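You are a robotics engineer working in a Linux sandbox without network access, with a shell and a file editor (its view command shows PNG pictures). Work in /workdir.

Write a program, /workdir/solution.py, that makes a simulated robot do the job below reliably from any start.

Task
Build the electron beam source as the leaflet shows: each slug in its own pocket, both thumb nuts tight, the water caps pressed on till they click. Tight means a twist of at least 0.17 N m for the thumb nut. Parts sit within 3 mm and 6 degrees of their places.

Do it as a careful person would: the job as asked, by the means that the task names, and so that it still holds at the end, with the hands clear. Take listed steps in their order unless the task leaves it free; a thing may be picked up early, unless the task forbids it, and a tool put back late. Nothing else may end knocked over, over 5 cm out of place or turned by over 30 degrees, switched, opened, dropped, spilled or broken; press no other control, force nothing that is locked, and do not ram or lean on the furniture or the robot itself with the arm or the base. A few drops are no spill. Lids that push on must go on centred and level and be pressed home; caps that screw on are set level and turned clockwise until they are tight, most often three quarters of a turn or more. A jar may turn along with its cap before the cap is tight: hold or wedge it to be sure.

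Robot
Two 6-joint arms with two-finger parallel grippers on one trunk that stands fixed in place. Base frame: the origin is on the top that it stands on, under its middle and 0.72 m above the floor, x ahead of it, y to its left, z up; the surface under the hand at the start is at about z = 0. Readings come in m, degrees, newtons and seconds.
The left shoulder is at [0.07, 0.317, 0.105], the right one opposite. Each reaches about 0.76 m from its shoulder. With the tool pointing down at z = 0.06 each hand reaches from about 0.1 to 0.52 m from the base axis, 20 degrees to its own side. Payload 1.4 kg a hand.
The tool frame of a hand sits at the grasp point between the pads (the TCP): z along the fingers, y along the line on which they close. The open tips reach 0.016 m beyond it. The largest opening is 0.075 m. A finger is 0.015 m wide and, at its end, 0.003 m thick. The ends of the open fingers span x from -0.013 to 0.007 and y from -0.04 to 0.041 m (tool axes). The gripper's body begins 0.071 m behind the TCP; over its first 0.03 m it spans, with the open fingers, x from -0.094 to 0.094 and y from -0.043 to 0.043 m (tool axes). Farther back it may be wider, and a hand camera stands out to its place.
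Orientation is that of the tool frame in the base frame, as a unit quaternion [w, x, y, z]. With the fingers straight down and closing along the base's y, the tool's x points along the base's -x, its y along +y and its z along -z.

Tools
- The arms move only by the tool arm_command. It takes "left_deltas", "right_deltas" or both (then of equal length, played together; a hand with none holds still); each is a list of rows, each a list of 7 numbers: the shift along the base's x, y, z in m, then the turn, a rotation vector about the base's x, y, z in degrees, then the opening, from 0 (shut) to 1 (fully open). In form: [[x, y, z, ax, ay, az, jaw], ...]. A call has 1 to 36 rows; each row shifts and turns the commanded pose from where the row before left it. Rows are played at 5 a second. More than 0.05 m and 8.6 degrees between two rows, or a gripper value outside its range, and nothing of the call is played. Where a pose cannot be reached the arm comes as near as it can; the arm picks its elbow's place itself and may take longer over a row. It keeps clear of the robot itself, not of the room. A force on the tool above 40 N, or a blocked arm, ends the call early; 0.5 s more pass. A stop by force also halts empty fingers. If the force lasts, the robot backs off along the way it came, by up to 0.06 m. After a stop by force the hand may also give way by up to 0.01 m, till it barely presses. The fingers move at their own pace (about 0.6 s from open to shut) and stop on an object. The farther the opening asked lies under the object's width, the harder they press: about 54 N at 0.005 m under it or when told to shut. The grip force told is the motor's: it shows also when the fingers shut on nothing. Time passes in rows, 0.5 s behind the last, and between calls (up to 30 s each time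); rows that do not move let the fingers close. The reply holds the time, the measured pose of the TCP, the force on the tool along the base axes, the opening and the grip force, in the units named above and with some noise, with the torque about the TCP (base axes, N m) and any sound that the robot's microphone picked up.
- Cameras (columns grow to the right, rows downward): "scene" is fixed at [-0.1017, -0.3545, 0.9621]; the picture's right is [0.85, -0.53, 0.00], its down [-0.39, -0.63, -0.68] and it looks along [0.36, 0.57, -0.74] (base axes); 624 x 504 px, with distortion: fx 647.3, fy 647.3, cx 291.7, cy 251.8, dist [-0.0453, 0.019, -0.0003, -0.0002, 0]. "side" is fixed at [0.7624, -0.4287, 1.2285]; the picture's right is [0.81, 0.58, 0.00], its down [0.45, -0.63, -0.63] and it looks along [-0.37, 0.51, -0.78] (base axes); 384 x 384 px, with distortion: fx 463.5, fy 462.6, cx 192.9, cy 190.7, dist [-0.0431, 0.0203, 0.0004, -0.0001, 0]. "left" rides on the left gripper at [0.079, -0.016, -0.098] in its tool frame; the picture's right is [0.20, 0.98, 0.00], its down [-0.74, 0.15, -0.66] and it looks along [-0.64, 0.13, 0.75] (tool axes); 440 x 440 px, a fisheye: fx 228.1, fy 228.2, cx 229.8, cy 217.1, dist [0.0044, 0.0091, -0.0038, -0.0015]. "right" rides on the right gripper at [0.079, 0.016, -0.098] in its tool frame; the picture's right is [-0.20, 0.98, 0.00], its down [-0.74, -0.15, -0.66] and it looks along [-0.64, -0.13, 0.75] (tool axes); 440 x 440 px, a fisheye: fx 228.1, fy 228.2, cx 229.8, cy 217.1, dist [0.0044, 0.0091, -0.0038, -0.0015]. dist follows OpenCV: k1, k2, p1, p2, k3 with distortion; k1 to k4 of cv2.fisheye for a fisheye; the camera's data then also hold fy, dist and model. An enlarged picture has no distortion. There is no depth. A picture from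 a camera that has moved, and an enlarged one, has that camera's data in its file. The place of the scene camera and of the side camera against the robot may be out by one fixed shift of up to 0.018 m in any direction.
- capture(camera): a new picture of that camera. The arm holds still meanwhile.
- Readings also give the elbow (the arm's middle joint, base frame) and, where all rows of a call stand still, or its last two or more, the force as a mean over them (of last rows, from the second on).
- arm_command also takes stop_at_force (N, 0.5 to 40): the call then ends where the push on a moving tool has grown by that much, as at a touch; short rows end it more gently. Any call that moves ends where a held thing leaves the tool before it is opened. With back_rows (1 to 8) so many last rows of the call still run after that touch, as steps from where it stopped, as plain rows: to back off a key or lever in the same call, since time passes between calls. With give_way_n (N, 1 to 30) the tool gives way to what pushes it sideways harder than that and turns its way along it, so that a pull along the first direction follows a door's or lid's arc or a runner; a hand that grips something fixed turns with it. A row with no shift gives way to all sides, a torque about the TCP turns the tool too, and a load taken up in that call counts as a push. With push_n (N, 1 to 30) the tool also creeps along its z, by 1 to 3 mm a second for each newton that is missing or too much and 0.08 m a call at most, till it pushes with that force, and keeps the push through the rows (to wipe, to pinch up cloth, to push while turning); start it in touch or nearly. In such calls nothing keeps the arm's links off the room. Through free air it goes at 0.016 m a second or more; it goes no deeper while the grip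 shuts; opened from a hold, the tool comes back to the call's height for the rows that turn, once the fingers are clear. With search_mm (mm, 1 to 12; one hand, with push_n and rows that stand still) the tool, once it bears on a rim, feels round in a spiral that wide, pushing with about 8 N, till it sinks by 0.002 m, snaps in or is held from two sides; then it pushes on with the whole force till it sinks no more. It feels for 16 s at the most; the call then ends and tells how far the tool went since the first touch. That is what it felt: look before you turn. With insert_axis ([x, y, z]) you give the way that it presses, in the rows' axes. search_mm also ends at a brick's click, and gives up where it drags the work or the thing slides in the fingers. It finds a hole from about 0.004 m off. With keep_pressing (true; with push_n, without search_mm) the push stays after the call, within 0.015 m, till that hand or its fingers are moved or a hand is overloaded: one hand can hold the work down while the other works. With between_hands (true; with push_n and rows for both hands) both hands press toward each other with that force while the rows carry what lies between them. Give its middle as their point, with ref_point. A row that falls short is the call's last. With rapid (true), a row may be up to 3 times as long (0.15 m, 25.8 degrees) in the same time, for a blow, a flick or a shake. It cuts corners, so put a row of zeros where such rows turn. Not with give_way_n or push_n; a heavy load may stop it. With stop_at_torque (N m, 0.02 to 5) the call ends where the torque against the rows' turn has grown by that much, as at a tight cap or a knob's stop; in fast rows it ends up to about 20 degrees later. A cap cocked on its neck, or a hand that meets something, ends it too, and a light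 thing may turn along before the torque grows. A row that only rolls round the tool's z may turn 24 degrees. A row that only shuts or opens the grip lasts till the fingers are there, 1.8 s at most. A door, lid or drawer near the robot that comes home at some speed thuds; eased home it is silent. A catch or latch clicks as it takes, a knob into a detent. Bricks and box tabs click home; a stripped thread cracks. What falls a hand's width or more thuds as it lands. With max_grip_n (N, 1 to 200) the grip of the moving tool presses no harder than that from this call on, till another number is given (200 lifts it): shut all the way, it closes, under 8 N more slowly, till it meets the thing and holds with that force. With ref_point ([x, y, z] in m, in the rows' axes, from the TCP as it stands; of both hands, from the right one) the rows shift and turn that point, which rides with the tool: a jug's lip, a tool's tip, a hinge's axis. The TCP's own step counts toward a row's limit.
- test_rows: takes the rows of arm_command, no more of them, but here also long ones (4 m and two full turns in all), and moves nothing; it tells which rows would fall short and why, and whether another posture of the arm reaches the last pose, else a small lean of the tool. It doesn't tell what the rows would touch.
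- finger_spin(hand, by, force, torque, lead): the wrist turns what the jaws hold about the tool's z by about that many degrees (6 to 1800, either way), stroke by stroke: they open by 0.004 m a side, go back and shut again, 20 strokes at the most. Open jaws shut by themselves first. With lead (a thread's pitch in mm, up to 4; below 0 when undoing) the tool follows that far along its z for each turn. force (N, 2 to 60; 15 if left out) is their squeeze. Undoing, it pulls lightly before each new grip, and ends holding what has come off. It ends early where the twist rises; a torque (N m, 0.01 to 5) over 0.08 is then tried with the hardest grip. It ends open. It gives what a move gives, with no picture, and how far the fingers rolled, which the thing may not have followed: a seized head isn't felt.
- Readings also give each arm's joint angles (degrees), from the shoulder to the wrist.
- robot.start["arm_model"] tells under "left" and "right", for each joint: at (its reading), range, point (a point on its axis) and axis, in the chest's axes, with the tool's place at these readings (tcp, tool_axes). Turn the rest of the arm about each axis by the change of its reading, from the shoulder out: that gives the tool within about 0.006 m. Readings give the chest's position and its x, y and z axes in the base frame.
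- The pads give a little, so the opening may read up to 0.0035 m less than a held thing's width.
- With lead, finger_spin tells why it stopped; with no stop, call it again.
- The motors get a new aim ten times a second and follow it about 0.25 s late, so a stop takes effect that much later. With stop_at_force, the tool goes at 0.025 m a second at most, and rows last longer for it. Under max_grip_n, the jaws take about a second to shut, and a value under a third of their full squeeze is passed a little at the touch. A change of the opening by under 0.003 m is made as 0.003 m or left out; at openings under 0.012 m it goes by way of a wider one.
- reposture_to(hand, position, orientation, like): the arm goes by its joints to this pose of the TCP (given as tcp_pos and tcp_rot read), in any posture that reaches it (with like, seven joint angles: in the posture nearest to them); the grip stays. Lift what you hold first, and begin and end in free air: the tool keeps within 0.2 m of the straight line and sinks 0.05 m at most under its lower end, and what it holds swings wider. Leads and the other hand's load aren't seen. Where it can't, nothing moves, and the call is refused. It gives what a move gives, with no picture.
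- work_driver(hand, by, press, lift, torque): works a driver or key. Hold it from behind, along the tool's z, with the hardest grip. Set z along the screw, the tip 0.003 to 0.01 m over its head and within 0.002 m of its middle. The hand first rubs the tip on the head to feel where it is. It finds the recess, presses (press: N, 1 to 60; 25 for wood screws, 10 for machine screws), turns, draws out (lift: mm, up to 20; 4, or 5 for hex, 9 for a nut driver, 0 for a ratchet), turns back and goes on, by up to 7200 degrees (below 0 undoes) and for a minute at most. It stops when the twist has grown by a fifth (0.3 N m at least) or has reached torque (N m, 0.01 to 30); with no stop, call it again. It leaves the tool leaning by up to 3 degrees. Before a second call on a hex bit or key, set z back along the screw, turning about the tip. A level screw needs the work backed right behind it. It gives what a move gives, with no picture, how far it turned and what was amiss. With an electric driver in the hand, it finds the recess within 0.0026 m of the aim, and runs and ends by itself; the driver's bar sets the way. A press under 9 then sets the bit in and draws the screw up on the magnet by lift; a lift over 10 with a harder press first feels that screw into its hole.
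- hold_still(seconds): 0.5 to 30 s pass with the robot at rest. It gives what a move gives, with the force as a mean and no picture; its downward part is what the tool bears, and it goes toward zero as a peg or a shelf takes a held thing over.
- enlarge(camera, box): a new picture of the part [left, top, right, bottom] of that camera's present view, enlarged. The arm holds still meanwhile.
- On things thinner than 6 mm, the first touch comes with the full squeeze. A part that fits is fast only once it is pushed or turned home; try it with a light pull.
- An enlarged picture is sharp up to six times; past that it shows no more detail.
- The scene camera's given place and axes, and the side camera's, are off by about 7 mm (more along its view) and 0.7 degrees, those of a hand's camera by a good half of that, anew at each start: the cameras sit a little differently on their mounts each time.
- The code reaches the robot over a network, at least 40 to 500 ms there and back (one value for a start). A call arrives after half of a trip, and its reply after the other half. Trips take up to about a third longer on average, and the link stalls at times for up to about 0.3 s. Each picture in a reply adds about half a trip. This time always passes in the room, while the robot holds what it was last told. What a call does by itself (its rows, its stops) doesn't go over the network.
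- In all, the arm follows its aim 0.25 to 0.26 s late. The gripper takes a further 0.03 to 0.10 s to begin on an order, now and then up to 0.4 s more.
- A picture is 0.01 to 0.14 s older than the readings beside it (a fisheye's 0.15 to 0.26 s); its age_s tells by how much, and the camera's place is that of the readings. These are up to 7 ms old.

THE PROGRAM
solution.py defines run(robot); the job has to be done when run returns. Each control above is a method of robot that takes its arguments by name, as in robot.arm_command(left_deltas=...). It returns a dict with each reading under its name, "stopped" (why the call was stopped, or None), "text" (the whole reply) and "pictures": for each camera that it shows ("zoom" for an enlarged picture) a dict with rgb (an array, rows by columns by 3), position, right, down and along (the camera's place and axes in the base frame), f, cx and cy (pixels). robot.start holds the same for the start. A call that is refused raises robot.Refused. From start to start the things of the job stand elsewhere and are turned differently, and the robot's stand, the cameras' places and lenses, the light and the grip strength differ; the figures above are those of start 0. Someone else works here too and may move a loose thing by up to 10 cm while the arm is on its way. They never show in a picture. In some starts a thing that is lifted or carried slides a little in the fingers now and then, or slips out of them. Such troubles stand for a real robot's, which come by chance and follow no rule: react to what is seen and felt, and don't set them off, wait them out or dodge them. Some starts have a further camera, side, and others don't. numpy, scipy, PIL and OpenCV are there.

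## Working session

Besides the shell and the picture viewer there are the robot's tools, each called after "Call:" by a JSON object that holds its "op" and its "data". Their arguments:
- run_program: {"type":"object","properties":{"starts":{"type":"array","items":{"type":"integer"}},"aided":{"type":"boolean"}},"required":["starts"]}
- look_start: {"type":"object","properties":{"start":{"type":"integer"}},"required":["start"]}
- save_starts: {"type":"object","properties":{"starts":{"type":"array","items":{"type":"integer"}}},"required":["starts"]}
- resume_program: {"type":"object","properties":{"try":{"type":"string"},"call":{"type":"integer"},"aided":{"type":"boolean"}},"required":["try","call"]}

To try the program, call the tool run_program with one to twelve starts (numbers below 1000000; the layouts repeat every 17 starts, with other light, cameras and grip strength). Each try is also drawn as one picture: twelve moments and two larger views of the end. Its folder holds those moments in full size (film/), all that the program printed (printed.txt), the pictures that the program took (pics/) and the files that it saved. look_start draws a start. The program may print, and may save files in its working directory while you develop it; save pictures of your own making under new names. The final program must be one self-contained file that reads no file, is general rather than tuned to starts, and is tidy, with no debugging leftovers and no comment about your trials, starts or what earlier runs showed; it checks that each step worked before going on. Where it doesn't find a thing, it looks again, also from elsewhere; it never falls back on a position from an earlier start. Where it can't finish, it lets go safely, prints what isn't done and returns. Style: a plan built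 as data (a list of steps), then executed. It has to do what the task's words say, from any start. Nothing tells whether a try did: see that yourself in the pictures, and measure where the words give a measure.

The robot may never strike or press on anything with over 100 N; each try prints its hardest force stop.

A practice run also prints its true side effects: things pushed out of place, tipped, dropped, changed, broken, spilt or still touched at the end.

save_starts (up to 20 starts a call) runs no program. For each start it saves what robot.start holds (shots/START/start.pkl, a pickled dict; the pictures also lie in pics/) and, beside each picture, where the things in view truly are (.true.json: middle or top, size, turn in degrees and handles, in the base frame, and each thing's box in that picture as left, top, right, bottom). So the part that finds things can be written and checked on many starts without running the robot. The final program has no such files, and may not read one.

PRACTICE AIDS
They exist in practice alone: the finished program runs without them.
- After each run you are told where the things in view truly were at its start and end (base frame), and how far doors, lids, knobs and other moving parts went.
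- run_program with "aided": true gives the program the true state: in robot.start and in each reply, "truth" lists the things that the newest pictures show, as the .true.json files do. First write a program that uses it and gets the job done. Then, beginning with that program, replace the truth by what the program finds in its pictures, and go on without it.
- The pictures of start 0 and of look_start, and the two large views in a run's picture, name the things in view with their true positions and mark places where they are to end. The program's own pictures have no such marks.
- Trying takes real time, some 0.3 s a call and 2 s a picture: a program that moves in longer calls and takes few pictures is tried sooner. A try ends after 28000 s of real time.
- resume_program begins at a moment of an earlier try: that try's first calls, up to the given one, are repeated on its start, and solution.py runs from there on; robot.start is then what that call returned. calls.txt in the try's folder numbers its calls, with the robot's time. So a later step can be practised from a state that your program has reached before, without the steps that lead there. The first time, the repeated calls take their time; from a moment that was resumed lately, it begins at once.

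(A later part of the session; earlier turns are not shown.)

```bash
cd /workdir/dev; cat ../src/g_skills.py
```

```text
# ----------------------------------------------------------------------------------------- skills

def widest_opening(arm, part, tool, wider):
    """The first of the openings at which the fingers stay clear of the part's neighbours."""
    joints, things = arm.joints_for(tool)[None], arm.cell.obstacles(arm, part)
    widths = part.kind.span(inv(part.pose) @ tool) + np.array(wider)
    gaps = np.nan_to_num([arm.clearance(joints, things, width, cap=6)[0] for width in widths])
    return next(width for width, gap in zip(widths, gaps) if gap > min(1.5, max(gaps) - 0.2))


def take(leg):
    """Looks at the part from close by, grips it and lifts it."""
    arm, part, cell = leg.arm, leg.part, leg.arm.cell
    arm.jaw, lift = part.kind.span(leg.hold) + 30, float(arm.headroom(leg.start @ leg.hold))
    arm.travel(arm.joints_for(arm.raised(leg.start @ leg.hold, lift)))
    part.pose = leg.start
    cell.confirm(arm, part)
    if norm(part.pose[:2, 3] - leg.start[:2, 3]) > 10:
        raise Trouble(f'the {part.name} has been moved')
    arm.jaw = widest_opening(arm, part, part.pose @ leg.hold, (22, 18, 14, 10, 8, 6))
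    above = (part.corners[:, 2].max() - (part.pose @ leg.hold)[2, 3] + FINGERTIP + 5).clip(10, min(lift, 30))
    arm.insist(arm.reach(arm.raised(part.pose @ leg.hold, above), rest=2))
    cell.confirm(arm, part)
    grip = part.pose @ leg.hold
    arm.settle(arm.raised(grip, above), 0.8)
    arm.insist(arm.reach(grip, 5.0, stop_at_force=14))
    arm.settle(grip, 0.6)
    arm.set_jaw(0)
    if not arm.spans(part.kind.span(leg.hold)):
        if arm.width < 3:
            cell.lose(part)
        raise Trouble(f'the fingers close to {arm.width:.0f} mm, so they do not have the {part.name}')
    arm.load, arm.held, part.seated = part, inv(arm.tool) @ part.pose, False
    arm.held[1, 3] = inv(leg.hold)[1, 3]
    arm.insist(arm.rise(lift, 12))


def measure(part, view, guesses):
    """Fits a part from guesses of pose, prior and tries, and tells whether it shows.

    The first guess is the one to be expected, so it needs less proof.
    """
    options = []
    for start, prior, tries in guesses:
        found = fit(part.shape, start, prior, view, part, tries)
        options.append((found.merit() - 0.08 * bool(options), found.pose))
        if found.merit() > 0.73:
            break
    merit, pose = max(options, key=lambda option: option[0])
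    part.pose = pose if merit > 0.45 else part.pose
    return merit > 0.45


def inspect_load(arm):
    """Measures how the part sits in the fingers, and tells whether it shows there."""
    part, axes = arm.load, np.kron(np.eye(2), arm.held[:3, :3])
    view = arm.look_at(moved(arm.tool @ arm.held, part.shape.corners), 14)
    spin = 5 if part.shape is CROSS else 1.5
    shows = measure(part, view, [(part.pose, axes.T @ spread(doubt, 0.4, doubt, 0.7, 3 * doubt, spin) @ axes, 1 + doubt)
                                 for doubt in (1, 3, 6)])
    arm.held = inv(arm.tool) @ part.pose
    return shows


def line_up(arm, pose, sight):
    """Brings the held part to a pose in free air."""
    if sight:
        arm.look_at_plate()
    before = arm.held
    if not inspect_load(arm):
        raise Trouble(f'the {arm.load.name} does not show in the fingers')
    slip = step_between(before, arm.held)
    if norm(slip[:3]) > 7 or norm(slip[3:]) > 9:
        raise Trouble(f'the {arm.load.name} has slid in the fingers')
    arm.settle(pose @ inv(arm.held))


def gap_under(arm, pose):
    return (arm.tool @ arm.held)[2, 3] - pose[2, 3]


def lower(arm, pose):
    """Lowers the held part toward a pose till it bears; tells how far above that it came to rest.

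    The joints' friction can pass for a touch, so it goes on for as long as the part gets lower.
    """
    gaps = [np.inf]
    while len(gaps) < 6:
        arrived = arm.reach(shift(z=-3) @ pose @ inv(arm.held), 4.0, rest=2, stop_at_force=8)
        arm.mind_load()
        gaps.append(gap_under(arm, pose))
        if arrived or gaps[-1] < 1.5 or gaps[-1] > gaps[-2] - 1:
            break
    return gaps[-1]


def feel_in(arm, pose):
    """Feels round for the hole with a part that bears on a rim, and pushes it in."""
    arm.send([], 5, push_n=10, search_mm=4, insert_axis=[0, 0, -1])
    arm.aim = arm.reading
    arm.mind_load()
    return gap_under(arm, pose)


def let_go(arm, lift):
    """Opens the fingers round the part and draws the hand up."""
    part = arm.load
    part.pose = arm.tool @ arm.held
    arm.slide(step_between(arm.aim, arm.reading) * [0, 0, 1, 0, 0, 0], rest=0)
    arm.load = None
    arm.set_jaw(widest_opening(arm, part, arm.tool, (10, 8, 6)))
    arm.insist(arm.rise(lift))


def set_down(arm, pose):
    """Leaves the held part on the bench."""
    part = arm.load
    arm.travel(arm.joints_for(shift(z=LIFT) @ pose @ inv(arm.held)))
    line_up(arm, shift(z=8) @ pose, sight=False)
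    lower(arm, shift(z=-1) @ pose)
    let_go(arm, LIFT)
    part.pose = part.kind.settled(pose)
    arm.cell.confirm(arm, part)


def put_aside(arm):
    """Leaves the held part on the bench, going by touch alone."""
    part, grip = arm.load, inv(arm.held)
    options = [rate(arm, part, landings(part, berth), grip[None], LIFT) for berth in berths(arm.cell, part)]
    pose = min(options, key=lambda option: option[0][0])[1][0]
    arm.travel(arm.joints_for(shift(z=LIFT) @ pose @ grip))
    lower(arm, shift(z=-1) @ pose)
    let_go(arm, LIFT)
    arm.cell.lose(part)


def near_seat(part, step, within):
    return part.name == step.part and norm(part.middle[:2] - step.seat[:2, 3]) < within


def look_in_nests(cell, step):
    """Takes up a part again that was lost over its seat or its rack, if it has come to rest in there."""
    for lost in [part for part in cell.refuted[-1:] if part.name == step.part]:
        slots = [rack.pose @ slot for rack in cell.racks for slot in RACK_SLOTS if lost.shape is POLE]
        for nest in [step.seat] + slots:
            part = Part(lost.kind, nest, lost.colour)
            if norm(part.middle[:2] - lost.middle[:2]) < 30 and locate(cell.go_close(part), part, nest):
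                return cell.parts.append(part)


def candidates(cell, step):
    """The parts that would do for a step; one that is in a hand or amiss in the seat comes first."""
    held = [arm.load for arm in cell.arms if arm.load]
    if not held and step.part in cell.missing():
        look_in_nests(cell, step)
        cell.search([step.part])
    loose = [part for part in cell.parts if part.name == step.part and not part.seated]
    parts = held or [part for part in loose if near_seat(part, step, 12)] or loose
    if not parts:
        for other in [part for part in cell.parts if step.part.endswith(part.kind.name) and not part.seated]:
            cell.confirm(cell.go_close(other), other)    # its colour may have been misjudged
        raise Impasse(f'no {step.part} is found')
    for part in parts:
        if not part.ends_known:
            cell.tell_ends(part)
    return parts


def fetch(cell, step):
    """Gets a part into a hand that can bring it to the step's seat, by way of berths if need be."""
    for _ in range(5):
        leg = choose_leg(cell, candidates(cell, step), step)
        if not leg.arm.load:
            cell.attempt = cell.call(leg.arm), leg.start @ leg.hold
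            take(leg)
        cell.attempt = leg.arm, leg.end @ leg.hold
        if leg.final:
            return leg.arm, leg.part, leg.end
        set_down(leg.arm, leg.end)
    raise Trouble(f'the {step.part} gets no nearer to its place')


def insert(arm, step, seat):
    """Lines the held part up just over where it can first touch, and lowers it in."""
    arm.travel(arm.joints_for(shift(z=step.lift) @ seat @ inv(arm.held)))
    for height in (step.depth + 4, step.depth + 2):
        line_up(arm, shift(z=height) @ seat, sight=True)
    gap = lower(arm, seat)
    if gap > step.proud + 2.5:
        gap = feel_in(arm, seat)
    if not -6 < gap < step.proud + 2.5:
        raise Trouble(f'the {arm.load.name} stops at {gap:+.0f} mm from its seat')


def locate(arm, part, seat):
    """Measures how a part sits at its seat, and tells whether it shows there."""
    part.pose = seat
    arm.look_at_plate()
    view = arm.look_at(moved(seat, part.shape.corners * [1, 1, 1.3]), 14)
    starts = [(seat, 1), (seat, 3)] + [(seat @ lean, 2) for lean in SLOT_LEANS if part.shape is POLE]
    return measure(part, view, [(start, doubt ** 2 * spread_at(start, 1.2, 2, 2, 2), 1 + doubt) for start, doubt in starts])


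def misfit(part, seat):
    """How far a part is from its seat, in mm and in degrees."""
    turn = untwist(inv(seat) @ part.pose)[3:]
    return norm(part.middle - moved(seat, [part.shape.middle])[0]), norm(turn if part.kind.repeat else turn[:2])


def verify(arm, part, seat):
    """Checks that a part sits at its seat; if it seems not to, it is looked at again from elsewhere."""
    for again in (False, True):
        shows = locate(arm.cell.go_close(part) if again else arm, part, seat)
        off, askew = misfit(part, seat)
        part.seated = shows and off < 2.4 and askew < 4.7
        if part.seated:
            part.pose = seat
            return
    if not shows:
        arm.cell.lose(part)
        raise Trouble(f'the {part.name} does not show at its place')
    raise Trouble(f'the {part.name} sits {off:.0f} mm and {askew:.0f} degrees off')


def place(cell, step):
    """Puts a part in its place."""
    arm, part, seat = fetch(cell, step)
    insert(arm, step, seat)
    let_go(arm, step.lift)
    verify(arm, part, seat)


def press_on(cell, step):
    """Sets a cap on its nipple and pushes harder, bit by bit, till it clicks."""
    arm, part, seat = fetch(cell, step)
    cell.sounds = ''
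    insert(arm, step, seat)
    for _ in range(14):
        if 'snap' in cell.sounds or arm.push > 33 or gap_under(arm, seat) < -7.5 or not arm.slide(np.r_[0, 0, -2.5, 0, 0, 0], rest=2):
            break
    let_go(arm, step.lift)
    if 'snap' not in cell.sounds:
        part.pose = seat
        raise Trouble(f'the {part.name} does not click')
    verify(arm, part, seat)


def nut_grips(seat, turns, heights):
    """Poses of the tool over a nut, turned clockwise by the turns."""
    return shift(z=5 + FINGERTIP + heights) @ seat @ rot('z', -turns) @ DOWN


def free_stroke(arm, part, seat):
    """The turns, in steps of a row, through which a hand can swing round a nut."""
    turns = np.arange(-360, 361, 12)
    joints = arm.joints_for(nut_grips(seat, turns, 0))
    free = (arm.leeway(joints) > 4) & (arm.leeway(arm.joints_for(nut_grips(seat, turns, 30))) > 2)
    if free.any():
        free[free] = arm.clearance(joints[free], arm.cell.obstacles(arm, part, True), 40, swell=1.1, cap=6) > 0.5
    return max((run[free[np.searchsorted(turns, run)]] for run in np.split(turns, np.flatnonzero(np.diff(free)) + 1)), key=len)[:19]


def pull_tight(arm, grips, idle):
    """Turns on step by step, and tells whether the twist has got well over what is asked."""
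    readings, twists, k = arm.reading_for(grips), [0.0], 0
    while k + 3 < len(readings):
        stride = 1 if max(twists[-3:]) > 0.6 * TIGHT else 3
        arm.slide(step_between(readings[k], readings[k + stride]), rest=2)
        twists.append(arm.torque - idle)
        k += stride
        if min(twists[-2:]) > 1.8 * TIGHT or twists[-1] > 2.4 * TIGHT or (np.array(twists) > 1.45 * TIGHT).sum() > 5:
            return True
    return False


def tighten(cell, step):
    """Runs a nut down its stud stroke by stroke, feeling for the twist near the end, and pulls it tight."""
    seat = step.seat
    part = min(cell.parts, key=lambda part: norm(part.pose[:3, 3] - seat[:3, 3]) + 1000 * (part.name != step.part))
    arm, stroke = max(((arm, free_stroke(arm, part, seat)) for arm in cell.arms), key=lambda pair: len(pair[1]))
    if len(stroke) < 5:
        raise Trouble('there is no room to turn the nut')
    cell.call(arm).jaw = part.kind.width + 12
    arm.travel(arm.joints_for(nut_grips(seat, stroke[0], 30)))
    if not locate(arm, part, part.pose) or norm(part.pose[:2, 3] - seat[:2, 3]) > 4:
        raise Trouble('the nut does not show on its stud')
    height, torques = part.pose[2, 3] - seat[2, 3], [0.05]
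    arm.settle(nut_grips(seat, stroke[0], 20), 0.8)
    arm.insist(arm.reach(nut_grips(seat, stroke[0], max(height, 0)), 5.0, stop_at_force=14))

    def turned():
        return stroke.mean() + heading((inv(nut_grips(seat, stroke.mean(), 0)) @ arm.tool)[:, 0])

    while height > -3:
        part.pose = shift(z=max(height, 0)) @ seat
        arm.settle(nut_grips(part.pose, stroke[0], 0), 1.0)
        arm.set_jaw(0)
        if not arm.spans(part.kind.width):
            raise Trouble(f'the fingers close to {arm.width:.0f} mm, so they do not have the nut')
        if height > 1.3 and torques[-1] < np.median(torques) + 0.7 * TIGHT:
            arm.trace(nut_grips(part.pose, stroke, -THREAD * (stroke - stroke[0]) / 360)[:-1])
            torques.append(arm.torque)
        elif pull_tight(arm, nut_grips(part.pose, np.arange(turned(), stroke[-1], 3.0), 0), np.median(torques[:6])):
            break
        height -= THREAD * (turned() - stroke[0]) / 360
        arm.set_jaw(part.kind.width + 12)
        back = np.linspace(turned(), stroke[0], 2 + int(abs(turned() - stroke[0]) / 18))
        arm.insist(arm.trace(nut_grips(seat, back, max(height, 0))))
    else:
        raise Trouble('the nut does not get tight')
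    arm.set_jaw(part.kind.width + 12)
    arm.insist(arm.rise(25))
    verify(arm, part, seat)
```

Call:
{"op": "run_program", "data": {"starts": [102,103,104,105,106,107,108,109,110,111,112,113]}}

```text
start 102: the program ran to its end; ended at 1352 s after 886 calls; force stops 0; side effects: none; picture: runs/039_start102/film.png
truly, at the start (base frame, m): crucible liner middle [0.452, 0.61, 0.009], turned -100.0 degrees; copper slug middle [0.315, 0.649, 0.012], turned -141.0 degrees; crucible liner middle [0.199, 0.286, 0.009], turned 119.0 degrees; alumina slug middle [0.203, 0.439, 0.012], turned -143.0 degrees; crucible liner middle [0.066, 0.688, 0.009], turned 26.0 degrees; nitride slug middle [0.385, 0.663, 0.012], turned 68.0 degrees; crucible liner middle [0.318, 0.732, 0.009], turned -101.0 degrees; chromia slug middle [0.343, 0.458, 0.012], turned -47.0 degrees; divider cross middle [0.309, 0.556, 0.026], turned 11.0 degrees; pole piece middle [0.455, 0.145, 0.038], turned -90.0 degrees; pole piece middle [0.455, 0.075, 0.038], turned 90.0 degrees; ceramic insulator middle [0.305, -0.021, 0.009], turned -143.0 degrees; ceramic insulator middle [0.389, -0.108, 0.009], turned 91.0 degrees; emitter block middle [0.485, 0.235, 0.007], turned -86.0 degrees; thumb nut middle [0.507, -0.015, 0.007], turned 11.0 degrees; thumb nut middle [0.317, 0.106, 0.007], turned -125.0 degrees
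truly, at the end (base frame, m): crucible liner middle [0.385, 0.299, 0.052], turned -142.0 degrees; copper slug middle [0.335, 0.35, 0.059], turned 71.0 degrees; crucible liner middle [0.334, 0.35, 0.052], turned 105.0 degrees; alumina slug middle [0.333, 0.3, 0.059], turned 169.0 degrees; crucible liner middle [0.384, 0.35, 0.052], turned -81.0 degrees; nitride slug middle [0.384, 0.3, 0.059], turned 18.0 degrees; crucible liner middle [0.334, 0.3, 0.051], turned -157.0 degrees; chromia slug middle [0.385, 0.349, 0.059], turned -64.0 degrees; divider cross middle [0.359, 0.325, 0.068], turned -90.0 degrees; pole piece middle [0.36, 0.41, 0.045], turned -90.0 degrees; pole piece middle [0.36, 0.24, 0.045], turned -90.0 degrees; ceramic insulator middle [0.252, 0.351, 0.021], turned -41.0 degrees; ceramic insulator middle [0.252, 0.299, 0.021], turned -54.0 degrees; emitter block middle [0.252, 0.325, 0.037], turned 90.0 degrees; thumb nut middle [0.252, 0.299, 0.051], turned 92.0 degrees; thumb nut middle [0.252, 0.351, 0.051], turned -77.0 degrees
Done: place the liner at x 40, y 25 mm on the plate
Done: place the liner at x 40, y -25 mm on the plate
Done: place the liner at x -10, y -25 mm on the plate
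Done: place the liner at x -10, y 25 mm on the plate
Done: place the green slug at x 40, y 25 mm on the plate
Done: place the yellow slug at x 40, y -25 mm on the plate
Done: place the white slug at x -10, y -25 mm on the plate
Done: place the orange slug at x -10, y 25 mm on the plate
Done: place the cross at x 15, y 0 mm on the plate
Done: place the pole piece at x 15, y 85 mm on the plate
Done: place the pole piece at x 15, y -85 mm on the plate
Done: place the insulator at x -93, y 26 mm on the plate
Trouble: the left arm did not get there: row 5 (row 5: joint 4 at its end (1 is at the shoulder); short by 0.009 m and 0.0 degrees)
Done: place the insulator at x -93, y -26 mm on the plate
Done: place the emitter at x -93, y 0 mm on the plate
Done: place the nut at x -93, y 26 mm on the plate
Done: tighten the nut at x -93, y 26 mm on the plate
Done: place the nut at x -93, y -26 mm on the plate
Done: tighten the nut at x -93, y -26 mm on the plate
Done: press on the blue cap at x 100, y 35 mm on the plate
Done: press on the red cap at x 100, y -35 mm on the plate

start 103: the program ran to its end; ended at 1313 s after 882 calls; force stops 0; side effects: none; picture: runs/039_start103/film.png
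truly, at the start (base frame, m): crucible liner middle [0.205, -0.057, 0.009], turned 11.0 degrees; copper slug middle [0.407, 0.22, 0.012], turned -86.0 degrees; crucible liner middle [0.486, 0.183, 0.009], turned -22.0 degrees; alumina slug middle [0.199, 0.092, 0.012], turned -80.0 degrees; crucible liner middle [0.269, 0.307, 0.009], turned 16.0 degrees; nitride slug middle [0.34, 0.169, 0.012], turned -175.0 degrees; crucible liner middle [0.265, 0.385, 0.009], turned 85.0 degrees; chromia slug middle [0.45, 0.364, 0.012], turned 158.0 degrees; divider cross middle [0.163, 0.187, 0.026], turned 0.0 degrees; pole piece middle [0.455, -0.155, 0.038], turned -90.0 degrees; pole piece middle [0.455, -0.225, 0.038], turned 90.0 degrees; ceramic insulator middle [0.511, -0.075, 0.009], turned 150.0 degrees; ceramic insulator middle [0.196, -0.16, 0.009], turned -77.0 degrees; emitter block middle [0.534, -0.334, 0.007], turned -166.0 degrees; thumb nut middle [0.274, -0.243, 0.007], turned -67.0 degrees; thumb nut middle [0.218, -0.108, 0.007], turned 94.0 degrees
truly, at the end (base frame, m): crucible liner middle [0.335, 0.0, 0.052], turned -35.0 degrees; copper slug middle [0.334, 0.05, 0.059], turned -79.0 degrees; crucible liner middle [0.335, 0.049, 0.052], turned 41.0 degrees; alumina slug middle [0.336, 0.0, 0.059], turned -147.0 degrees; crucible liner middle [0.385, 0.05, 0.051], turned -92.0 degrees; nitride slug middle [0.385, 0.0, 0.059], turned 169.0 degrees; crucible liner middle [0.384, 0.0, 0.052], turned 111.0 degrees; chromia slug middle [0.386, 0.05, 0.059], turned 16.0 degrees; divider cross middle [0.361, 0.026, 0.068], turned 91.0 degrees; pole piece middle [0.36, 0.11, 0.045], turned -90.0 degrees; pole piece middle [0.36, -0.06, 0.045], turned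 -90.0 degrees; ceramic insulator middle [0.252, -0.001, 0.021], turned -171.0 degrees; ceramic insulator middle [0.252, 0.051, 0.021], turned 6.0 degrees; emitter block middle [0.251, 0.025, 0.037], turned -90.0 degrees; thumb nut middle [0.252, 0.051, 0.051], turned -62.0 degrees; thumb nut middle [0.252, -0.001, 0.051], turned 111.0 degrees
Done: place the liner at x 40, y 25 mm on the plate
Done: place the liner at x 40, y -25 mm on the plate
Done: place the liner at x -10, y -25 mm on the plate
Done: place the liner at x -10, y 25 mm on the plate
Done: place the green slug at x 40, y 25 mm on the plate
Done: place the yellow slug at x 40, y -25 mm on the plate
Done: place the white slug at x -10, y -25 mm on the plate
Done: place the orange slug at x -10, y 25 mm on the plate
Done: place the cross at x 15, y 0 mm on the plate
Done: place the pole piece at x 15, y 85 mm on the plate
Done: place the pole piece at x 15, y -85 mm on the plate
Done: place the insulator at x -93, y 26 mm on the plate
Done: place the insulator at x -93, y -26 mm on the plate
Done: place the emitter at x -93, y 0 mm on the plate
Done: place the nut at x -93, y 26 mm on the plate
Done: tighten the nut at x -93, y 26 mm on the plate
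Done: place the nut at x -93, y -26 mm on the plate
Done: tighten the nut at x -93, y -26 mm on the plate
Done: press on the blue cap at x 100, y 35 mm on the plate
Done: press on the red cap at x 100, y -35 mm on the plate

start 104: the program ran to its end; ended at 1321 s after 841 calls; force stops 0; side effects: none; picture: runs/039_start104/film.png
truly, at the start (base frame, m): crucible liner middle [0.278, 0.155, 0.009], turned -179.0 degrees; copper slug middle [0.218, 0.085, 0.012], turned -168.0 degrees; crucible liner middle [0.435, 0.247, 0.009], turned -79.0 degrees; alumina slug middle [0.546, 0.275, 0.012], turned -146.0 degrees; crucible liner middle [0.499, -0.083, 0.009], turned -119.0 degrees; nitride slug middle [0.326, 0.28, 0.012], turned -132.0 degrees; crucible liner middle [0.204, 0.246, 0.009], turned -173.0 degrees; chromia slug middle [0.548, 0.21, 0.012], turned -132.0 degrees; divider cross middle [0.392, 0.104, 0.026], turned 137.0 degrees; pole piece middle [0.455, -0.255, 0.038], turned -90.0 degrees; pole piece middle [0.455, -0.325, 0.038], turned 90.0 degrees; ceramic insulator middle [0.543, -0.032, 0.009], turned -19.0 degrees; ceramic insulator middle [0.18, -0.023, 0.009], turned 37.0 degrees; emitter block middle [0.171, -0.223, 0.007], turned 96.0 degrees; thumb nut middle [0.227, -0.505, 0.007], turned -106.0 degrees; thumb nut middle [0.318, -0.455, 0.007], turned 51.0 degrees
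truly, at the end (base frame, m): crucible liner middle [0.384, -0.1, 0.052], turned 153.0 degrees; copper slug middle [0.335, -0.05, 0.059], turned -159.0 degrees; crucible liner middle [0.335, -0.099, 0.052], turned -124.0 degrees; alumina slug middle [0.336, -0.099, 0.059], turned 155.0 degrees; crucible liner middle [0.385, -0.049, 0.052], turned -100.0 degrees; nitride slug middle [0.384, -0.099, 0.059], turned 119.0 degrees; crucible liner middle [0.336, -0.049, 0.051], turned 22.0 degrees; chromia slug middle [0.385, -0.05, 0.059], turned -163.0 degrees; divider cross middle [0.361, -0.074, 0.068], turned 90.0 degrees; pole piece middle [0.36, 0.01, 0.045], turned -90.0 degrees; pole piece middle [0.36, -0.16, 0.045], turned -90.0 degrees; ceramic insulator middle [0.252, -0.101, 0.021], turned 19.0 degrees; ceramic insulator middle [0.252, -0.049, 0.021], turned 57.0 degrees; emitter block middle [0.252, -0.074, 0.037], turned 90.0 degrees; thumb nut middle [0.252, -0.049, 0.051], turned 9.0 degrees; thumb nut middle [0.252, -0.101, 0.051], turned 134.0 degrees
Done: place the liner at x 40, y 25 mm on the plate
Done: place the liner at x 40, y -25 mm on the plate
Done: place the liner at x -10, y -25 mm on the plate
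Done: place the liner at x -10, y 25 mm on the plate
Done: place the green slug at x 40, y 25 mm on the plate
Done: place the yellow slug at x 40, y -25 mm on the plate
Done: place the white slug at x -10, y -25 mm on the plate
Done: place the orange slug at x -10, y 25 mm on the plate
Done: place the cross at x 15, y 0 mm on the plate
Done: place the pole piece at x 15, y 85 mm on the plate
Done: place the pole piece at x 15, y -85 mm on the plate
Done: place the insulator at x -93, y 26 mm on the plate
Done: place the insulator at x -93, y -26 mm on the plate
Done: place the emitter at x -93, y 0 mm on the plate
Done: place the nut at x -93, y 26 mm on the plate
Done: tighten the nut at x -93, y 26 mm on the plate
Done: place the nut at x -93, y -26 mm on the plate
Done: tighten the nut at x -93, y -26 mm on the plate
Done: press on the blue cap at x 100, y 35 mm on the plate
Trouble: the red cap does not click
Done: press on the red cap at x 100, y -35 mm on the plate

start 105: the program ran to its end; ended at 1562 s after 945 calls; force stops 0; side effects: none; picture: runs/039_start105/film.png
truly, at the start (base frame, m): crucible liner middle [0.325, 0.111, 0.009], turned -2.0 degrees; copper slug middle [0.332, 0.258, 0.012], turned 68.0 degrees; crucible liner middle [0.169, 0.184, 0.009], turned 61.0 degrees; alumina slug middle [0.546, 0.176, 0.012], turned 9.0 degrees; crucible liner middle [0.154, 0.0, 0.009], turned -148.0 degrees; nitride slug middle [0.618, 0.186, 0.012], turned -17.0 degrees; crucible liner middle [0.437, 0.262, 0.009], turned -120.0 degrees; chromia slug middle [0.249, 0.073, 0.012], turned -127.0 degrees; divider cross middle [0.445, 0.135, 0.026], turned -82.0 degrees; pole piece middle [0.455, -0.255, 0.038], turned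 -90.0 degrees; pole piece middle [0.455, -0.325, 0.038], turned 90.0 degrees; ceramic insulator middle [0.413, -0.2, 0.009], turned -101.0 degrees; ceramic insulator middle [0.466, 0.045, 0.009], turned -126.0 degrees; emitter block middle [0.241, -0.339, 0.007], turned 116.0 degrees; thumb nut middle [0.267, -0.474, 0.007], turned 168.0 degrees; thumb nut middle [0.338, -0.325, 0.007], turned -40.0 degrees
truly, at the end (base frame, m): crucible liner middle [0.385, -0.1, 0.052], turned 9.0 degrees; copper slug middle [0.335, -0.051, 0.059], turned 35.0 degrees; crucible liner middle [0.335, -0.051, 0.052], turned -71.0 degrees; alumina slug middle [0.336, -0.1, 0.059], turned -51.0 degrees; crucible liner middle [0.385, -0.049, 0.052], turned 100.0 degrees; nitride slug middle [0.384, -0.099, 0.059], turned -162.0 degrees; crucible liner middle [0.335, -0.1, 0.051], turned -169.0 degrees; chromia slug middle [0.385, -0.05, 0.059], turned -157.0 degrees; divider cross middle [0.359, -0.074, 0.068], turned 179.0 degrees; pole piece middle [0.36, 0.01, 0.045], turned -90.0 degrees; pole piece middle [0.36, -0.16, 0.045], turned -90.0 degrees; ceramic insulator middle [0.252, -0.049, 0.021], turned 34.0 degrees; ceramic insulator middle [0.251, -0.101, 0.021], turned -112.0 degrees; emitter block middle [0.252, -0.076, 0.037], turned -90.0 degrees; thumb nut middle [0.252, -0.049, 0.051], turned -100.0 degrees; thumb nut middle [0.252, -0.101, 0.051], turned 7.0 degrees
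Done: place the liner at x 40, y 25 mm on the plate
Done: place the liner at x 40, y -25 mm on the plate
Done: place the liner at x -10, y -25 mm on the plate
Done: place the liner at x -10, y 25 mm on the plate
Done: place the green slug at x 40, y 25 mm on the plate
Trouble: the hand cannot reach there
Done: place the yellow slug at x 40, y -25 mm on the plate
Trouble: the white slug is not where it was
Done: place the white slug at x -10, y -25 mm on the plate
Done: place the orange slug at x -10, y 25 mm on the plate
Trouble: the left arm did not get there: stopped in row 5 (left hand): the held thing left the tool; the commanded pose is now the measured one
Trouble: the left arm did not get there: stopped in row 4 (left hand): the held thing left the tool; the commanded pose is now the measured one
Done: place the cross at x 15, y 0 mm on the plate
Done: place the pole piece at x 15, y 85 mm on the plate
Done: place the pole piece at x 15, y -85 mm on the plate
Done: place the insulator at x -93, y 26 mm on the plate
Done: place the insulator at x -93, y -26 mm on the plate
Done: place the emitter at x -93, y 0 mm on the plate
Done: place the nut at x -93, y 26 mm on the plate
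Done: tighten the nut at x -93, y 26 mm on the plate
Done: place the nut at x -93, y -26 mm on the plate
Done: tighten the nut at x -93, y -26 mm on the plate
Done: press on the blue cap at x 100, y 35 mm on the plate
Done: press on the red cap at x 100, y -35 mm on the plate

start 106: the program ran to its end; ended at 1404 s after 969 calls; force stops 0; side effects: none; picture: runs/039_start106/film.png
truly, at the start (base frame, m): crucible liner middle [0.201, 0.467, 0.009], turned -22.0 degrees; copper slug middle [0.233, 0.528, 0.012], turned -2.0 degrees; crucible liner middle [0.255, 0.395, 0.009], turned 132.0 degrees; alumina slug middle [0.512, 0.626, 0.012], turned -23.0 degrees; crucible liner middle [0.482, 0.245, 0.009], turned -45.0 degrees; nitride slug middle [0.184, 0.257, 0.012], turned 107.0 degrees; crucible liner middle [0.118, 0.539, 0.009], turned 147.0 degrees; chromia slug middle [0.392, 0.633, 0.012], turned -115.0 degrees; divider cross middle [0.378, 0.495, 0.026], turned -120.0 degrees; pole piece middle [0.455, 0.045, 0.038], turned -90.0 degrees; pole piece middle [0.455, -0.025, 0.038], turned 90.0 degrees; ceramic insulator middle [0.172, 0.202, 0.009], turned -177.0 degrees; ceramic insulator middle [0.246, 0.104, 0.009], turned -41.0 degrees; emitter block middle [0.241, -0.051, 0.007], turned 0.0 degrees; thumb nut middle [0.305, -0.122, 0.007], turned 69.0 degrees; thumb nut middle [0.16, 0.098, 0.007], turned -168.0 degrees
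truly, at the end (base frame, m): crucible liner middle [0.385, 0.2, 0.052], turned -78.0 degrees; copper slug middle [0.335, 0.25, 0.059], turned -61.0 degrees; crucible liner middle [0.334, 0.201, 0.051], turned 88.0 degrees; alumina slug middle [0.335, 0.2, 0.059], turned -79.0 degrees; crucible liner middle [0.335, 0.249, 0.051], turned -59.0 degrees; nitride slug middle [0.384, 0.199, 0.059], turned 85.0 degrees; crucible liner middle [0.384, 0.25, 0.052], turned 57.0 degrees; chromia slug middle [0.386, 0.25, 0.059], turned -141.0 degrees; divider cross middle [0.359, 0.225, 0.068], turned -180.0 degrees; pole piece middle [0.36, 0.31, 0.045], turned -90.0 degrees; pole piece middle [0.36, 0.14, 0.045], turned -90.0 degrees; ceramic insulator middle [0.252, 0.199, 0.021], turned 101.0 degrees; ceramic insulator middle [0.252, 0.252, 0.021], turned -56.0 degrees; emitter block middle [0.252, 0.226, 0.037], turned -90.0 degrees; thumb nut middle [0.252, 0.199, 0.051], turned -154.0 degrees; thumb nut middle [0.252, 0.251, 0.051], turned -118.0 degrees
Done: place the liner at x 40, y 25 mm on the plate
Done: place the liner at x 40, y -25 mm on the plate
Done: place the liner at x -10, y -25 mm on the plate
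Done: place the liner at x -10, y 25 mm on the plate
Done: place the green slug at x 40, y 25 mm on the plate
Done: place the yellow slug at x 40, y -25 mm on the plate
Done: place the white slug at x -10, y -25 mm on the plate
Done: place the orange slug at x -10, y 25 mm on the plate
Done: place the cross at x 15, y 0 mm on the plate
Done: place the pole piece at x 15, y 85 mm on the plate
Done: place the pole piece at x 15, y -85 mm on the plate
Done: place the insulator at x -93, y 26 mm on the plate
Done: place the insulator at x -93, y -26 mm on the plate
Done: place the emitter at x -93, y 0 mm on the plate
Done: place the nut at x -93, y 26 mm on the plate
Done: tighten the nut at x -93, y 26 mm on the plate
Done: place the nut at x -93, y -26 mm on the plate
Done: tighten the nut at x -93, y -26 mm on the plate
Trouble: the blue cap does not click
Done: press on the blue cap at x 100, y 35 mm on the plate
Done: press on the red cap at x 100, y -35 mm on the plate

start 107: the program ran to its end; ended at 1400 s after 881 calls; force stops 0; side effects: none; picture: runs/039_start107/film.png
truly, at the start (base frame, m): crucible liner middle [0.195, 0.189, 0.009], turned 102.0 degrees; copper slug middle [0.195, 0.032, 0.012], turned -55.0 degrees; crucible liner middle [0.385, 0.33, 0.009], turned -67.0 degrees; alumina slug middle [0.517, 0.168, 0.012], turned -144.0 degrees; crucible liner middle [0.27, 0.141, 0.009], turned 177.0 degrees; nitride slug middle [0.419, 0.267, 0.012], turned -65.0 degrees; crucible liner middle [0.134, 0.194, 0.009], turned 73.0 degrees; chromia slug middle [0.508, 0.331, 0.012], turned 66.0 degrees; divider cross middle [0.418, 0.172, 0.026], turned -169.0 degrees; pole piece middle [0.455, -0.205, 0.038],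 turned -90.0 degrees; pole piece middle [0.455, -0.275, 0.038], turned 90.0 degrees; ceramic insulator middle [0.271, -0.381, 0.009], turned -60.0 degrees; ceramic insulator middle [0.412, -0.149, 0.009], turned 12.0 degrees; emitter block middle [0.396, -0.393, 0.007], turned 94.0 degrees; thumb nut middle [0.266, -0.302, 0.007], turned -36.0 degrees; thumb nut middle [0.196, -0.291, 0.007], turned 99.0 degrees
truly, at the end (base frame, m): crucible liner middle [0.385, -0.049, 0.052], turned -25.0 degrees; copper slug middle [0.335, 0.0, 0.059], turned -166.0 degrees; crucible liner middle [0.334, -0.05, 0.052], turned -120.0 degrees; alumina slug middle [0.333, -0.049, 0.059], turned 178.0 degrees; crucible liner middle [0.384, 0.0, 0.052], turned 130.0 degrees; nitride slug middle [0.384, -0.049, 0.059], turned -98.0 degrees; crucible liner middle [0.336, 0.001, 0.052], turned -65.0 degrees; chromia slug middle [0.384, 0.0, 0.059], turned 14.0 degrees; divider cross middle [0.359, -0.025, 0.068], turned 180.0 degrees; pole piece middle [0.36, 0.06, 0.045], turned -90.0 degrees; pole piece middle [0.36, -0.11, 0.045], turned -90.0 degrees; ceramic insulator middle [0.252, -0.051, 0.021], turned 161.0 degrees; emitter block middle [0.252, -0.025, 0.037], turned -90.0 degrees; thumb nut middle [0.252, 0.001, 0.051], turned 31.0 degrees; thumb nut middle [0.252, -0.051, 0.051], turned -132.0 degrees; water cap middle [0.445, 0.01, 0.051], turned 120.0 degrees
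Trouble: the liner is not where it was
Done: place the liner at x 40, y 25 mm on the plate
Done: place the liner at x 40, y -25 mm on the plate
Done: place the liner at x -10, y -25 mm on the plate
Done: place the liner at x -10, y 25 mm on the plate
Done: place the green slug at x 40, y 25 mm on the plate
Done: place the yellow slug at x 40, y -25 mm on the plate
Done: place the white slug at x -10, y -25 mm on the plate
Done: place the orange slug at x -10, y 25 mm on the plate
Done: place the cross at x 15, y 0 mm on the plate
Done: place the pole piece at x 15, y 85 mm on the plate
Done: place the pole piece at x 15, y -85 mm on the plate
Done: place the insulator at x -93, y 26 mm on the plate
Done: place the insulator at x -93, y -26 mm on the plate
Trouble: the emitter stops at +13 mm from its seat
Done: place the emitter at x -93, y 0 mm on the plate
Done: place the nut at x -93, y 26 mm on the plate
Done: tighten the nut at x -93, y 26 mm on the plate
Done: place the nut at x -93, y -26 mm on the plate
Done: tighten the nut at x -93, y -26 mm on the plate
Done: press on the blue cap at x 100, y 35 mm on the plate
Done: press on the red cap at x 100, y -35 mm on the plate

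start 108: the program ran to its end; ended at 1700 s after 1010 calls; force stops 0; side effects: none; picture: runs/039_start108/film.png
truly, at the start (base frame, m): crucible liner middle [0.064, 0.094, 0.009], turned 28.0 degrees; copper slug middle [0.351, 0.115, 0.012], turned 36.0 degrees; crucible liner middle [0.195, 0.257, 0.009], turned 2.0 degrees; alumina slug middle [0.22, 0.351, 0.012], turned 81.0 degrees; crucible liner middle [0.457, 0.016, 0.009], turned 98.0 degrees; nitride slug middle [0.347, 0.182, 0.012], turned 131.0 degrees; crucible liner middle [0.265, 0.102, 0.009], turned -74.0 degrees; chromia slug middle [0.284, 0.207, 0.012], turned -51.0 degrees; divider cross middle [0.475, 0.275, 0.026], turned 135.0 degrees; pole piece middle [0.405, -0.205, 0.038], turned -90.0 degrees; pole piece middle [0.405, -0.275, 0.038], turned 90.0 degrees; ceramic insulator middle [0.203, 0.126, 0.009], turned 90.0 degrees; ceramic insulator middle [0.502, -0.275, 0.009], turned 133.0 degrees; emitter block middle [0.257, -0.375, 0.007], turned -102.0 degrees; thumb nut middle [0.393, -0.351, 0.007], turned 142.0 degrees; thumb nut middle [0.14, -0.233, 0.007], turned 132.0 degrees
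truly, at the end (base frame, m): crucible liner middle [0.335, -0.051, 0.052], turned -33.0 degrees; copper slug middle [0.284, 0.0, 0.059], turned 92.0 degrees; crucible liner middle [0.284, 0.0, 0.052], turned -73.0 degrees; alumina slug middle [0.285, -0.049, 0.059], turned 115.0 degrees; crucible liner middle [0.285, -0.049, 0.051], turned 71.0 degrees; nitride slug middle [0.334, -0.05, 0.059], turned 106.0 degrees; crucible liner middle [0.335, 0.0, 0.052], turned 19.0 degrees; chromia slug middle [0.335, -0.001, 0.059], turned 34.0 degrees; divider cross middle [0.31, -0.025, 0.068], turned 90.0 degrees; pole piece middle [0.31, 0.06, 0.045], turned -90.0 degrees; pole piece middle [0.31, -0.11, 0.045], turned -90.0 degrees; ceramic insulator middle [0.202, 0.002, 0.021], turned 98.0 degrees; ceramic insulator middle [0.202, -0.051, 0.021], turned -46.0 degrees; emitter block middle [0.201, -0.025, 0.037], turned 90.0 degrees; thumb nut middle [0.202, 0.001, 0.051], turned -141.0 degrees; thumb nut middle [0.202, -0.051, 0.051], turned -89.0 degrees
Done: place the liner at x 40, y 25 mm on the plate
Done: place the liner at x 40, y -25 mm on the plate
Done: place the liner at x -10, y -25 mm on the plate
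Done: place the liner at x -10, y 25 mm on the plate
Done: place the green slug at x 40, y 25 mm on the plate
Done: place the yellow slug at x 40, y -25 mm on the plate
Done: place the white slug at x -10, y -25 mm on the plate
Done: place the orange slug at x -10, y 25 mm on the plate
Done: place the cross at x 15, y 0 mm on the plate
Done: place the pole piece at x 15, y 85 mm on the plate
Done: place the pole piece at x 15, y -85 mm on the plate
Done: place the insulator at x -93, y 26 mm on the plate
Done: place the insulator at x -93, y -26 mm on the plate
Trouble: the emitter stops at +12 mm from its seat
Done: place the emitter at x -93, y 0 mm on the plate
Done: place the nut at x -93, y 26 mm on the plate
Done: tighten the nut at x -93, y 26 mm on the plate
Done: place the nut at x -93, y -26 mm on the plate
Done: tighten the nut at x -93, y -26 mm on the plate
Trouble: the blue cap does not click
Done: press on the blue cap at x 100, y 35 mm on the plate
Done: press on the red cap at x 100, y -35 mm on the plate

start 109: the program ran to its end; ended at 1421 s after 901 calls; force stops 0; side effects: none; picture: runs/039_start109/film.png
truly, at the start (base frame, m): crucible liner middle [0.116, 0.466, 0.009], turned -106.0 degrees; copper slug middle [0.271, 0.474, 0.012], turned 9.0 degrees; crucible liner middle [0.233, 0.415, 0.009], turned 22.0 degrees; alumina slug middle [0.516, 0.55, 0.012], turned -108.0 degrees; crucible liner middle [0.524, 0.291, 0.009], turned 78.0 degrees; nitride slug middle [0.185, 0.51, 0.012], turned -36.0 degrees; crucible liner middle [0.416, 0.614, 0.009], turned -154.0 degrees; chromia slug middle [0.313, 0.599, 0.012], turned -165.0 degrees; divider cross middle [0.359, 0.508, 0.026], turned -173.0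 degrees; pole piece middle [0.455, 0.045, 0.038], turned -90.0 degrees; pole piece middle [0.455, -0.025, 0.038], turned 90.0 degrees; ceramic insulator middle [0.191, 0.271, 0.009], turned -119.0 degrees; ceramic insulator middle [0.516, -0.077, 0.009], turned 160.0 degrees; emitter block middle [0.507, 0.122, 0.007], turned -165.0 degrees; thumb nut middle [0.109, -0.02, 0.007], turned -161.0 degrees; thumb nut middle [0.296, 0.084, 0.007], turned 156.0 degrees
truly, at the end (base frame, m): crucible liner middle [0.384, 0.2, 0.052], turned 149.0 degrees; copper slug middle [0.334, 0.25, 0.059], turned -49.0 degrees; crucible liner middle [0.386, 0.25, 0.051], turned -23.0 degrees; alumina slug middle [0.335, 0.2, 0.059], turned -154.0 degrees; crucible liner middle [0.335, 0.199, 0.052], turned 58.0 degrees; nitride slug middle [0.385, 0.201, 0.059], turned -76.0 degrees; crucible liner middle [0.334, 0.25, 0.052], turned -33.0 degrees; chromia slug middle [0.385, 0.25, 0.058], turned 140.0 degrees; divider cross middle [0.359, 0.226, 0.068], turned -90.0 degrees; pole piece middle [0.36, 0.31, 0.045], turned -90.0 degrees; pole piece middle [0.36, 0.14, 0.045], turned -90.0 degrees; ceramic insulator middle [0.252, 0.251, 0.021], turned 118.0 degrees; ceramic insulator middle [0.252, 0.199, 0.021], turned -151.0 degrees; emitter block middle [0.252, 0.225, 0.037], turned 90.0 degrees; thumb nut middle [0.252, 0.199, 0.051], turned -90.0 degrees; thumb nut middle [0.252, 0.251, 0.051], turned -170.0 degrees
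Done: place the liner at x 40, y 25 mm on the plate
Done: place the liner at x 40, y -25 mm on the plate
Done: place the liner at x -10, y -25 mm on the plate
Done: place the liner at x -10, y 25 mm on the plate
Trouble: the green slug is not where it was
Done: place the green slug at x 40, y 25 mm on the plate
Done: place the yellow slug at x 40, y -25 mm on the plate
Done: place the white slug at x -10, y -25 mm on the plate
Done: place the orange slug at x -10, y 25 mm on the plate
Done: place the cross at x 15, y 0 mm on the plate
Done: place the pole piece at x 15, y 85 mm on the plate
Done: place the pole piece at x 15, y -85 mm on the plate
Done: place the insulator at x -93, y 26 mm on the plate
Done: place the insulator at x -93, y -26 mm on the plate
Done: place the emitter at x -93, y 0 mm on the plate
Done: place the nut at x -93, y 26 mm on the plate
Done: tighten the nut at x -93, y 26 mm on the plate
Done: place the nut at x -93, y -26 mm on the plate
Done: tighten the nut at x -93, y -26 mm on the plate
Done: press on the blue cap at x 100, y 35 mm on the plate
Done: press on the red cap at x 100, y -35 mm on the plate

start 110: the program ran to its end; ended at 1692 s after 929 calls; force stops 0; side effects: none; picture: runs/039_start110/film.png
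truly, at the start (base frame, m): crucible liner middle [0.143, -0.069, 0.009], turned 73.0 degrees; copper slug middle [0.282, 0.099, 0.012], turned 163.0 degrees; crucible liner middle [0.113, 0.165, 0.009], turned -39.0 degrees; alumina slug middle [0.279, 0.29, 0.012], turned 169.0 degrees; crucible liner middle [0.522, 0.057, 0.009], turned 61.0 degrees; nitride slug middle [0.214, -0.059, 0.012], turned 101.0 degrees; crucible liner middle [0.27, 0.047, 0.009], turned 101.0 degrees; chromia slug middle [0.386, 0.107, 0.012], turned -92.0 degrees; divider cross middle [0.487, 0.185, 0.026], turned -19.0 degrees; pole piece middle [0.455, -0.255, 0.038], turned -90.0 degrees; pole piece middle [0.455, -0.325, 0.038], turned 90.0 degrees; ceramic insulator middle [0.182, -0.209, 0.009], turned 77.0 degrees; ceramic insulator middle [0.539, -0.139, 0.009], turned -11.0 degrees; emitter block middle [0.316, -0.424, 0.007], turned -178.0 degrees; thumb nut middle [0.546, -0.434, 0.007], turned -166.0 degrees; thumb nut middle [0.199, -0.5, 0.007], turned 64.0 degrees
truly, at the end (base frame, m): crucible liner middle [0.385, -0.05, 0.052], turned -67.0 degrees; copper slug middle [0.335, -0.051, 0.059], turned 36.0 degrees; crucible liner middle [0.335, -0.05, 0.052], turned -145.0 degrees; alumina slug middle [0.336, -0.1, 0.059], turned 15.0 degrees; crucible liner middle [0.335, -0.099, 0.052], turned 23.0 degrees; nitride slug middle [0.385, -0.099, 0.058], turned 14.0 degrees; crucible liner middle [0.385, -0.1, 0.051], turned 88.0 degrees; chromia slug middle [0.386, -0.051, 0.059], turned 59.0 degrees; divider cross middle [0.36, -0.075, 0.068], turned -90.0 degrees; pole piece middle [0.36, 0.01, 0.045], turned -90.0 degrees; pole piece middle [0.36, -0.16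, 0.045], turned -90.0 degrees; ceramic insulator middle [0.252, -0.049, 0.021], turned -180.0 degrees; ceramic insulator middle [0.252, -0.101, 0.021], turned 23.0 degrees; emitter block middle [0.252, -0.076, 0.037], turned -90.0 degrees; thumb nut middle [0.252, -0.101, 0.051], turned -24.0 degrees; thumb nut middle [0.252, -0.049, 0.051], turned 175.0 degrees
Done: place the liner at x 40, y 25 mm on the plate
Done: place the liner at x 40, y -25 mm on the plate
Done: place the liner at x -10, y -25 mm on the plate
Done: place the liner at x -10, y 25 mm on the plate
Done: place the green slug at x 40, y 25 mm on the plate
Done: place the yellow slug at x 40, y -25 mm on the plate
Done: place the white slug at x -10, y -25 mm on the plate
Done: place the orange slug at x -10, y 25 mm on the plate
Done: place the cross at x 15, y 0 mm on the plate
Done: place the pole piece at x 15, y 85 mm on the plate
Done: place the pole piece at x 15, y -85 mm on the plate
Done: place the insulator at x -93, y 26 mm on the plate
Done: place the insulator at x -93, y -26 mm on the plate
Done: place the emitter at x -93, y 0 mm on the plate
Done: place the nut at x -93, y 26 mm on the plate
Done: tighten the nut at x -93, y 26 mm on the plate
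Done: place the nut at x -93, y -26 mm on the plate
Done: tighten the nut at x -93, y -26 mm on the plate
Done: press on the blue cap at x 100, y 35 mm on the plate
Done: press on the red cap at x 100, y -35 mm on the plate

start 111: the program ran to its end; ended at 1967 s after 970 calls; force stops 0; side effects: none; picture: runs/039_start111/film.png
truly, at the start (base frame, m): crucible liner middle [0.179, 0.521, 0.009], turned 42.0 degrees; copper slug middle [0.154, 0.409, 0.012], turned -37.0 degrees; crucible liner middle [0.247, 0.352, 0.009], turned -43.0 degrees; alumina slug middle [0.38, 0.544, 0.012], turned 82.0 degrees; crucible liner middle [0.295, 0.608, 0.009], turned 22.0 degrees; nitride slug middle [0.55, 0.425, 0.012], turned -90.0 degrees; crucible liner middle [0.187, 0.196, 0.009], turned 48.0 degrees; chromia slug middle [0.444, 0.555, 0.012], turned -149.0 degrees; divider cross middle [0.387, 0.38, 0.026], turned -38.0 degrees; pole piece middle [0.455, 0.045, 0.038], turned -90.0 degrees; pole piece middle [0.455, -0.025, 0.038], turned 90.0 degrees; ceramic insulator middle [0.405, -0.1, 0.009], turned 39.0 degrees; ceramic insulator middle [0.285, 0.039, 0.009], turned 66.0 degrees; emitter block middle [0.06, -0.115, 0.007], turned -54.0 degrees; thumb nut middle [0.359, -0.092, 0.007], turned -55.0 degrees; thumb nut middle [0.406, 0.103, 0.007], turned 9.0 degrees
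truly, at the end (base frame, m): crucible liner middle [0.384, 0.25, 0.052], turned -35.0 degrees; copper slug middle [0.334, 0.25, 0.059], turned 72.0 degrees; crucible liner middle [0.335, 0.2, 0.052], turned -118.0 degrees; alumina slug middle [0.334, 0.201, 0.059], turned -51.0 degrees; crucible liner middle [0.385, 0.2, 0.052], turned 9.0 degrees; nitride slug middle [0.383, 0.2, 0.06], turned -124.0 degrees; crucible liner middle [0.335, 0.251, 0.052], turned 42.0 degrees; chromia slug middle [0.383, 0.25, 0.059], turned -178.0 degrees; divider cross middle [0.359, 0.225, 0.068], turned 0.0 degrees; pole piece middle [0.36, 0.31, 0.045], turned -90.0 degrees; pole piece middle [0.36, 0.14, 0.045], turned -90.0 degrees; ceramic insulator middle [0.252, 0.199, 0.021], turned 74.0 degrees; ceramic insulator middle [0.252, 0.251, 0.021], turned 25.0 degrees; emitter block middle [0.252, 0.225, 0.037], turned -90.0 degrees; thumb nut middle [0.252, 0.199, 0.051], turned -144.0 degrees; thumb nut middle [0.252, 0.251, 0.051], turned 62.0 degrees
Done: place the liner at x 40, y 25 mm on the plate
Done: place the liner at x 40, y -25 mm on the plate
Done: place the liner at x -10, y -25 mm on the plate
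Done: place the liner at x -10, y 25 mm on the plate
Done: place the green slug at x 40, y 25 mm on the plate
Done: place the yellow slug at x 40, y -25 mm on the plate
Done: place the white slug at x -10, y -25 mm on the plate
Trouble: the left arm did not get there: stopped in row 6 (left hand): the held thing left the tool; the commanded pose is now the measured one
Trouble: the orange slug does not show well from over it
Done: place the orange slug at x -10, y 25 mm on the plate
Done: place the cross at x 15, y 0 mm on the plate
Done: place the pole piece at x 15, y 85 mm on the plate
Trouble: the right arm did not get there: stopped in row 6 (right hand): the held thing left the tool; the commanded pose is now the measured one
Done: place the pole piece at x 15, y -85 mm on the plate
Done: place the insulator at x -93, y 26 mm on the plate
Done: place the insulator at x -93, y -26 mm on the plate
Done: place the emitter at x -93, y 0 mm on the plate
Done: place the nut at x -93, y 26 mm on the plate
Done: tighten the nut at x -93, y 26 mm on the plate
Done: place the nut at x -93, y -26 mm on the plate
Done: tighten the nut at x -93, y -26 mm on the plate
Trouble: the left arm did not get there: stopped in row 20 (left hand): the held thing left the tool; the commanded pose is now the measured one
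Done: press on the blue cap at x 100, y 35 mm on the plate
Done: press on the red cap at x 100, y -35 mm on the plate

start 112: the program ran to its end; ended at 1502 s after 947 calls; force stops 0; side effects: none; picture: runs/039_start112/film.png
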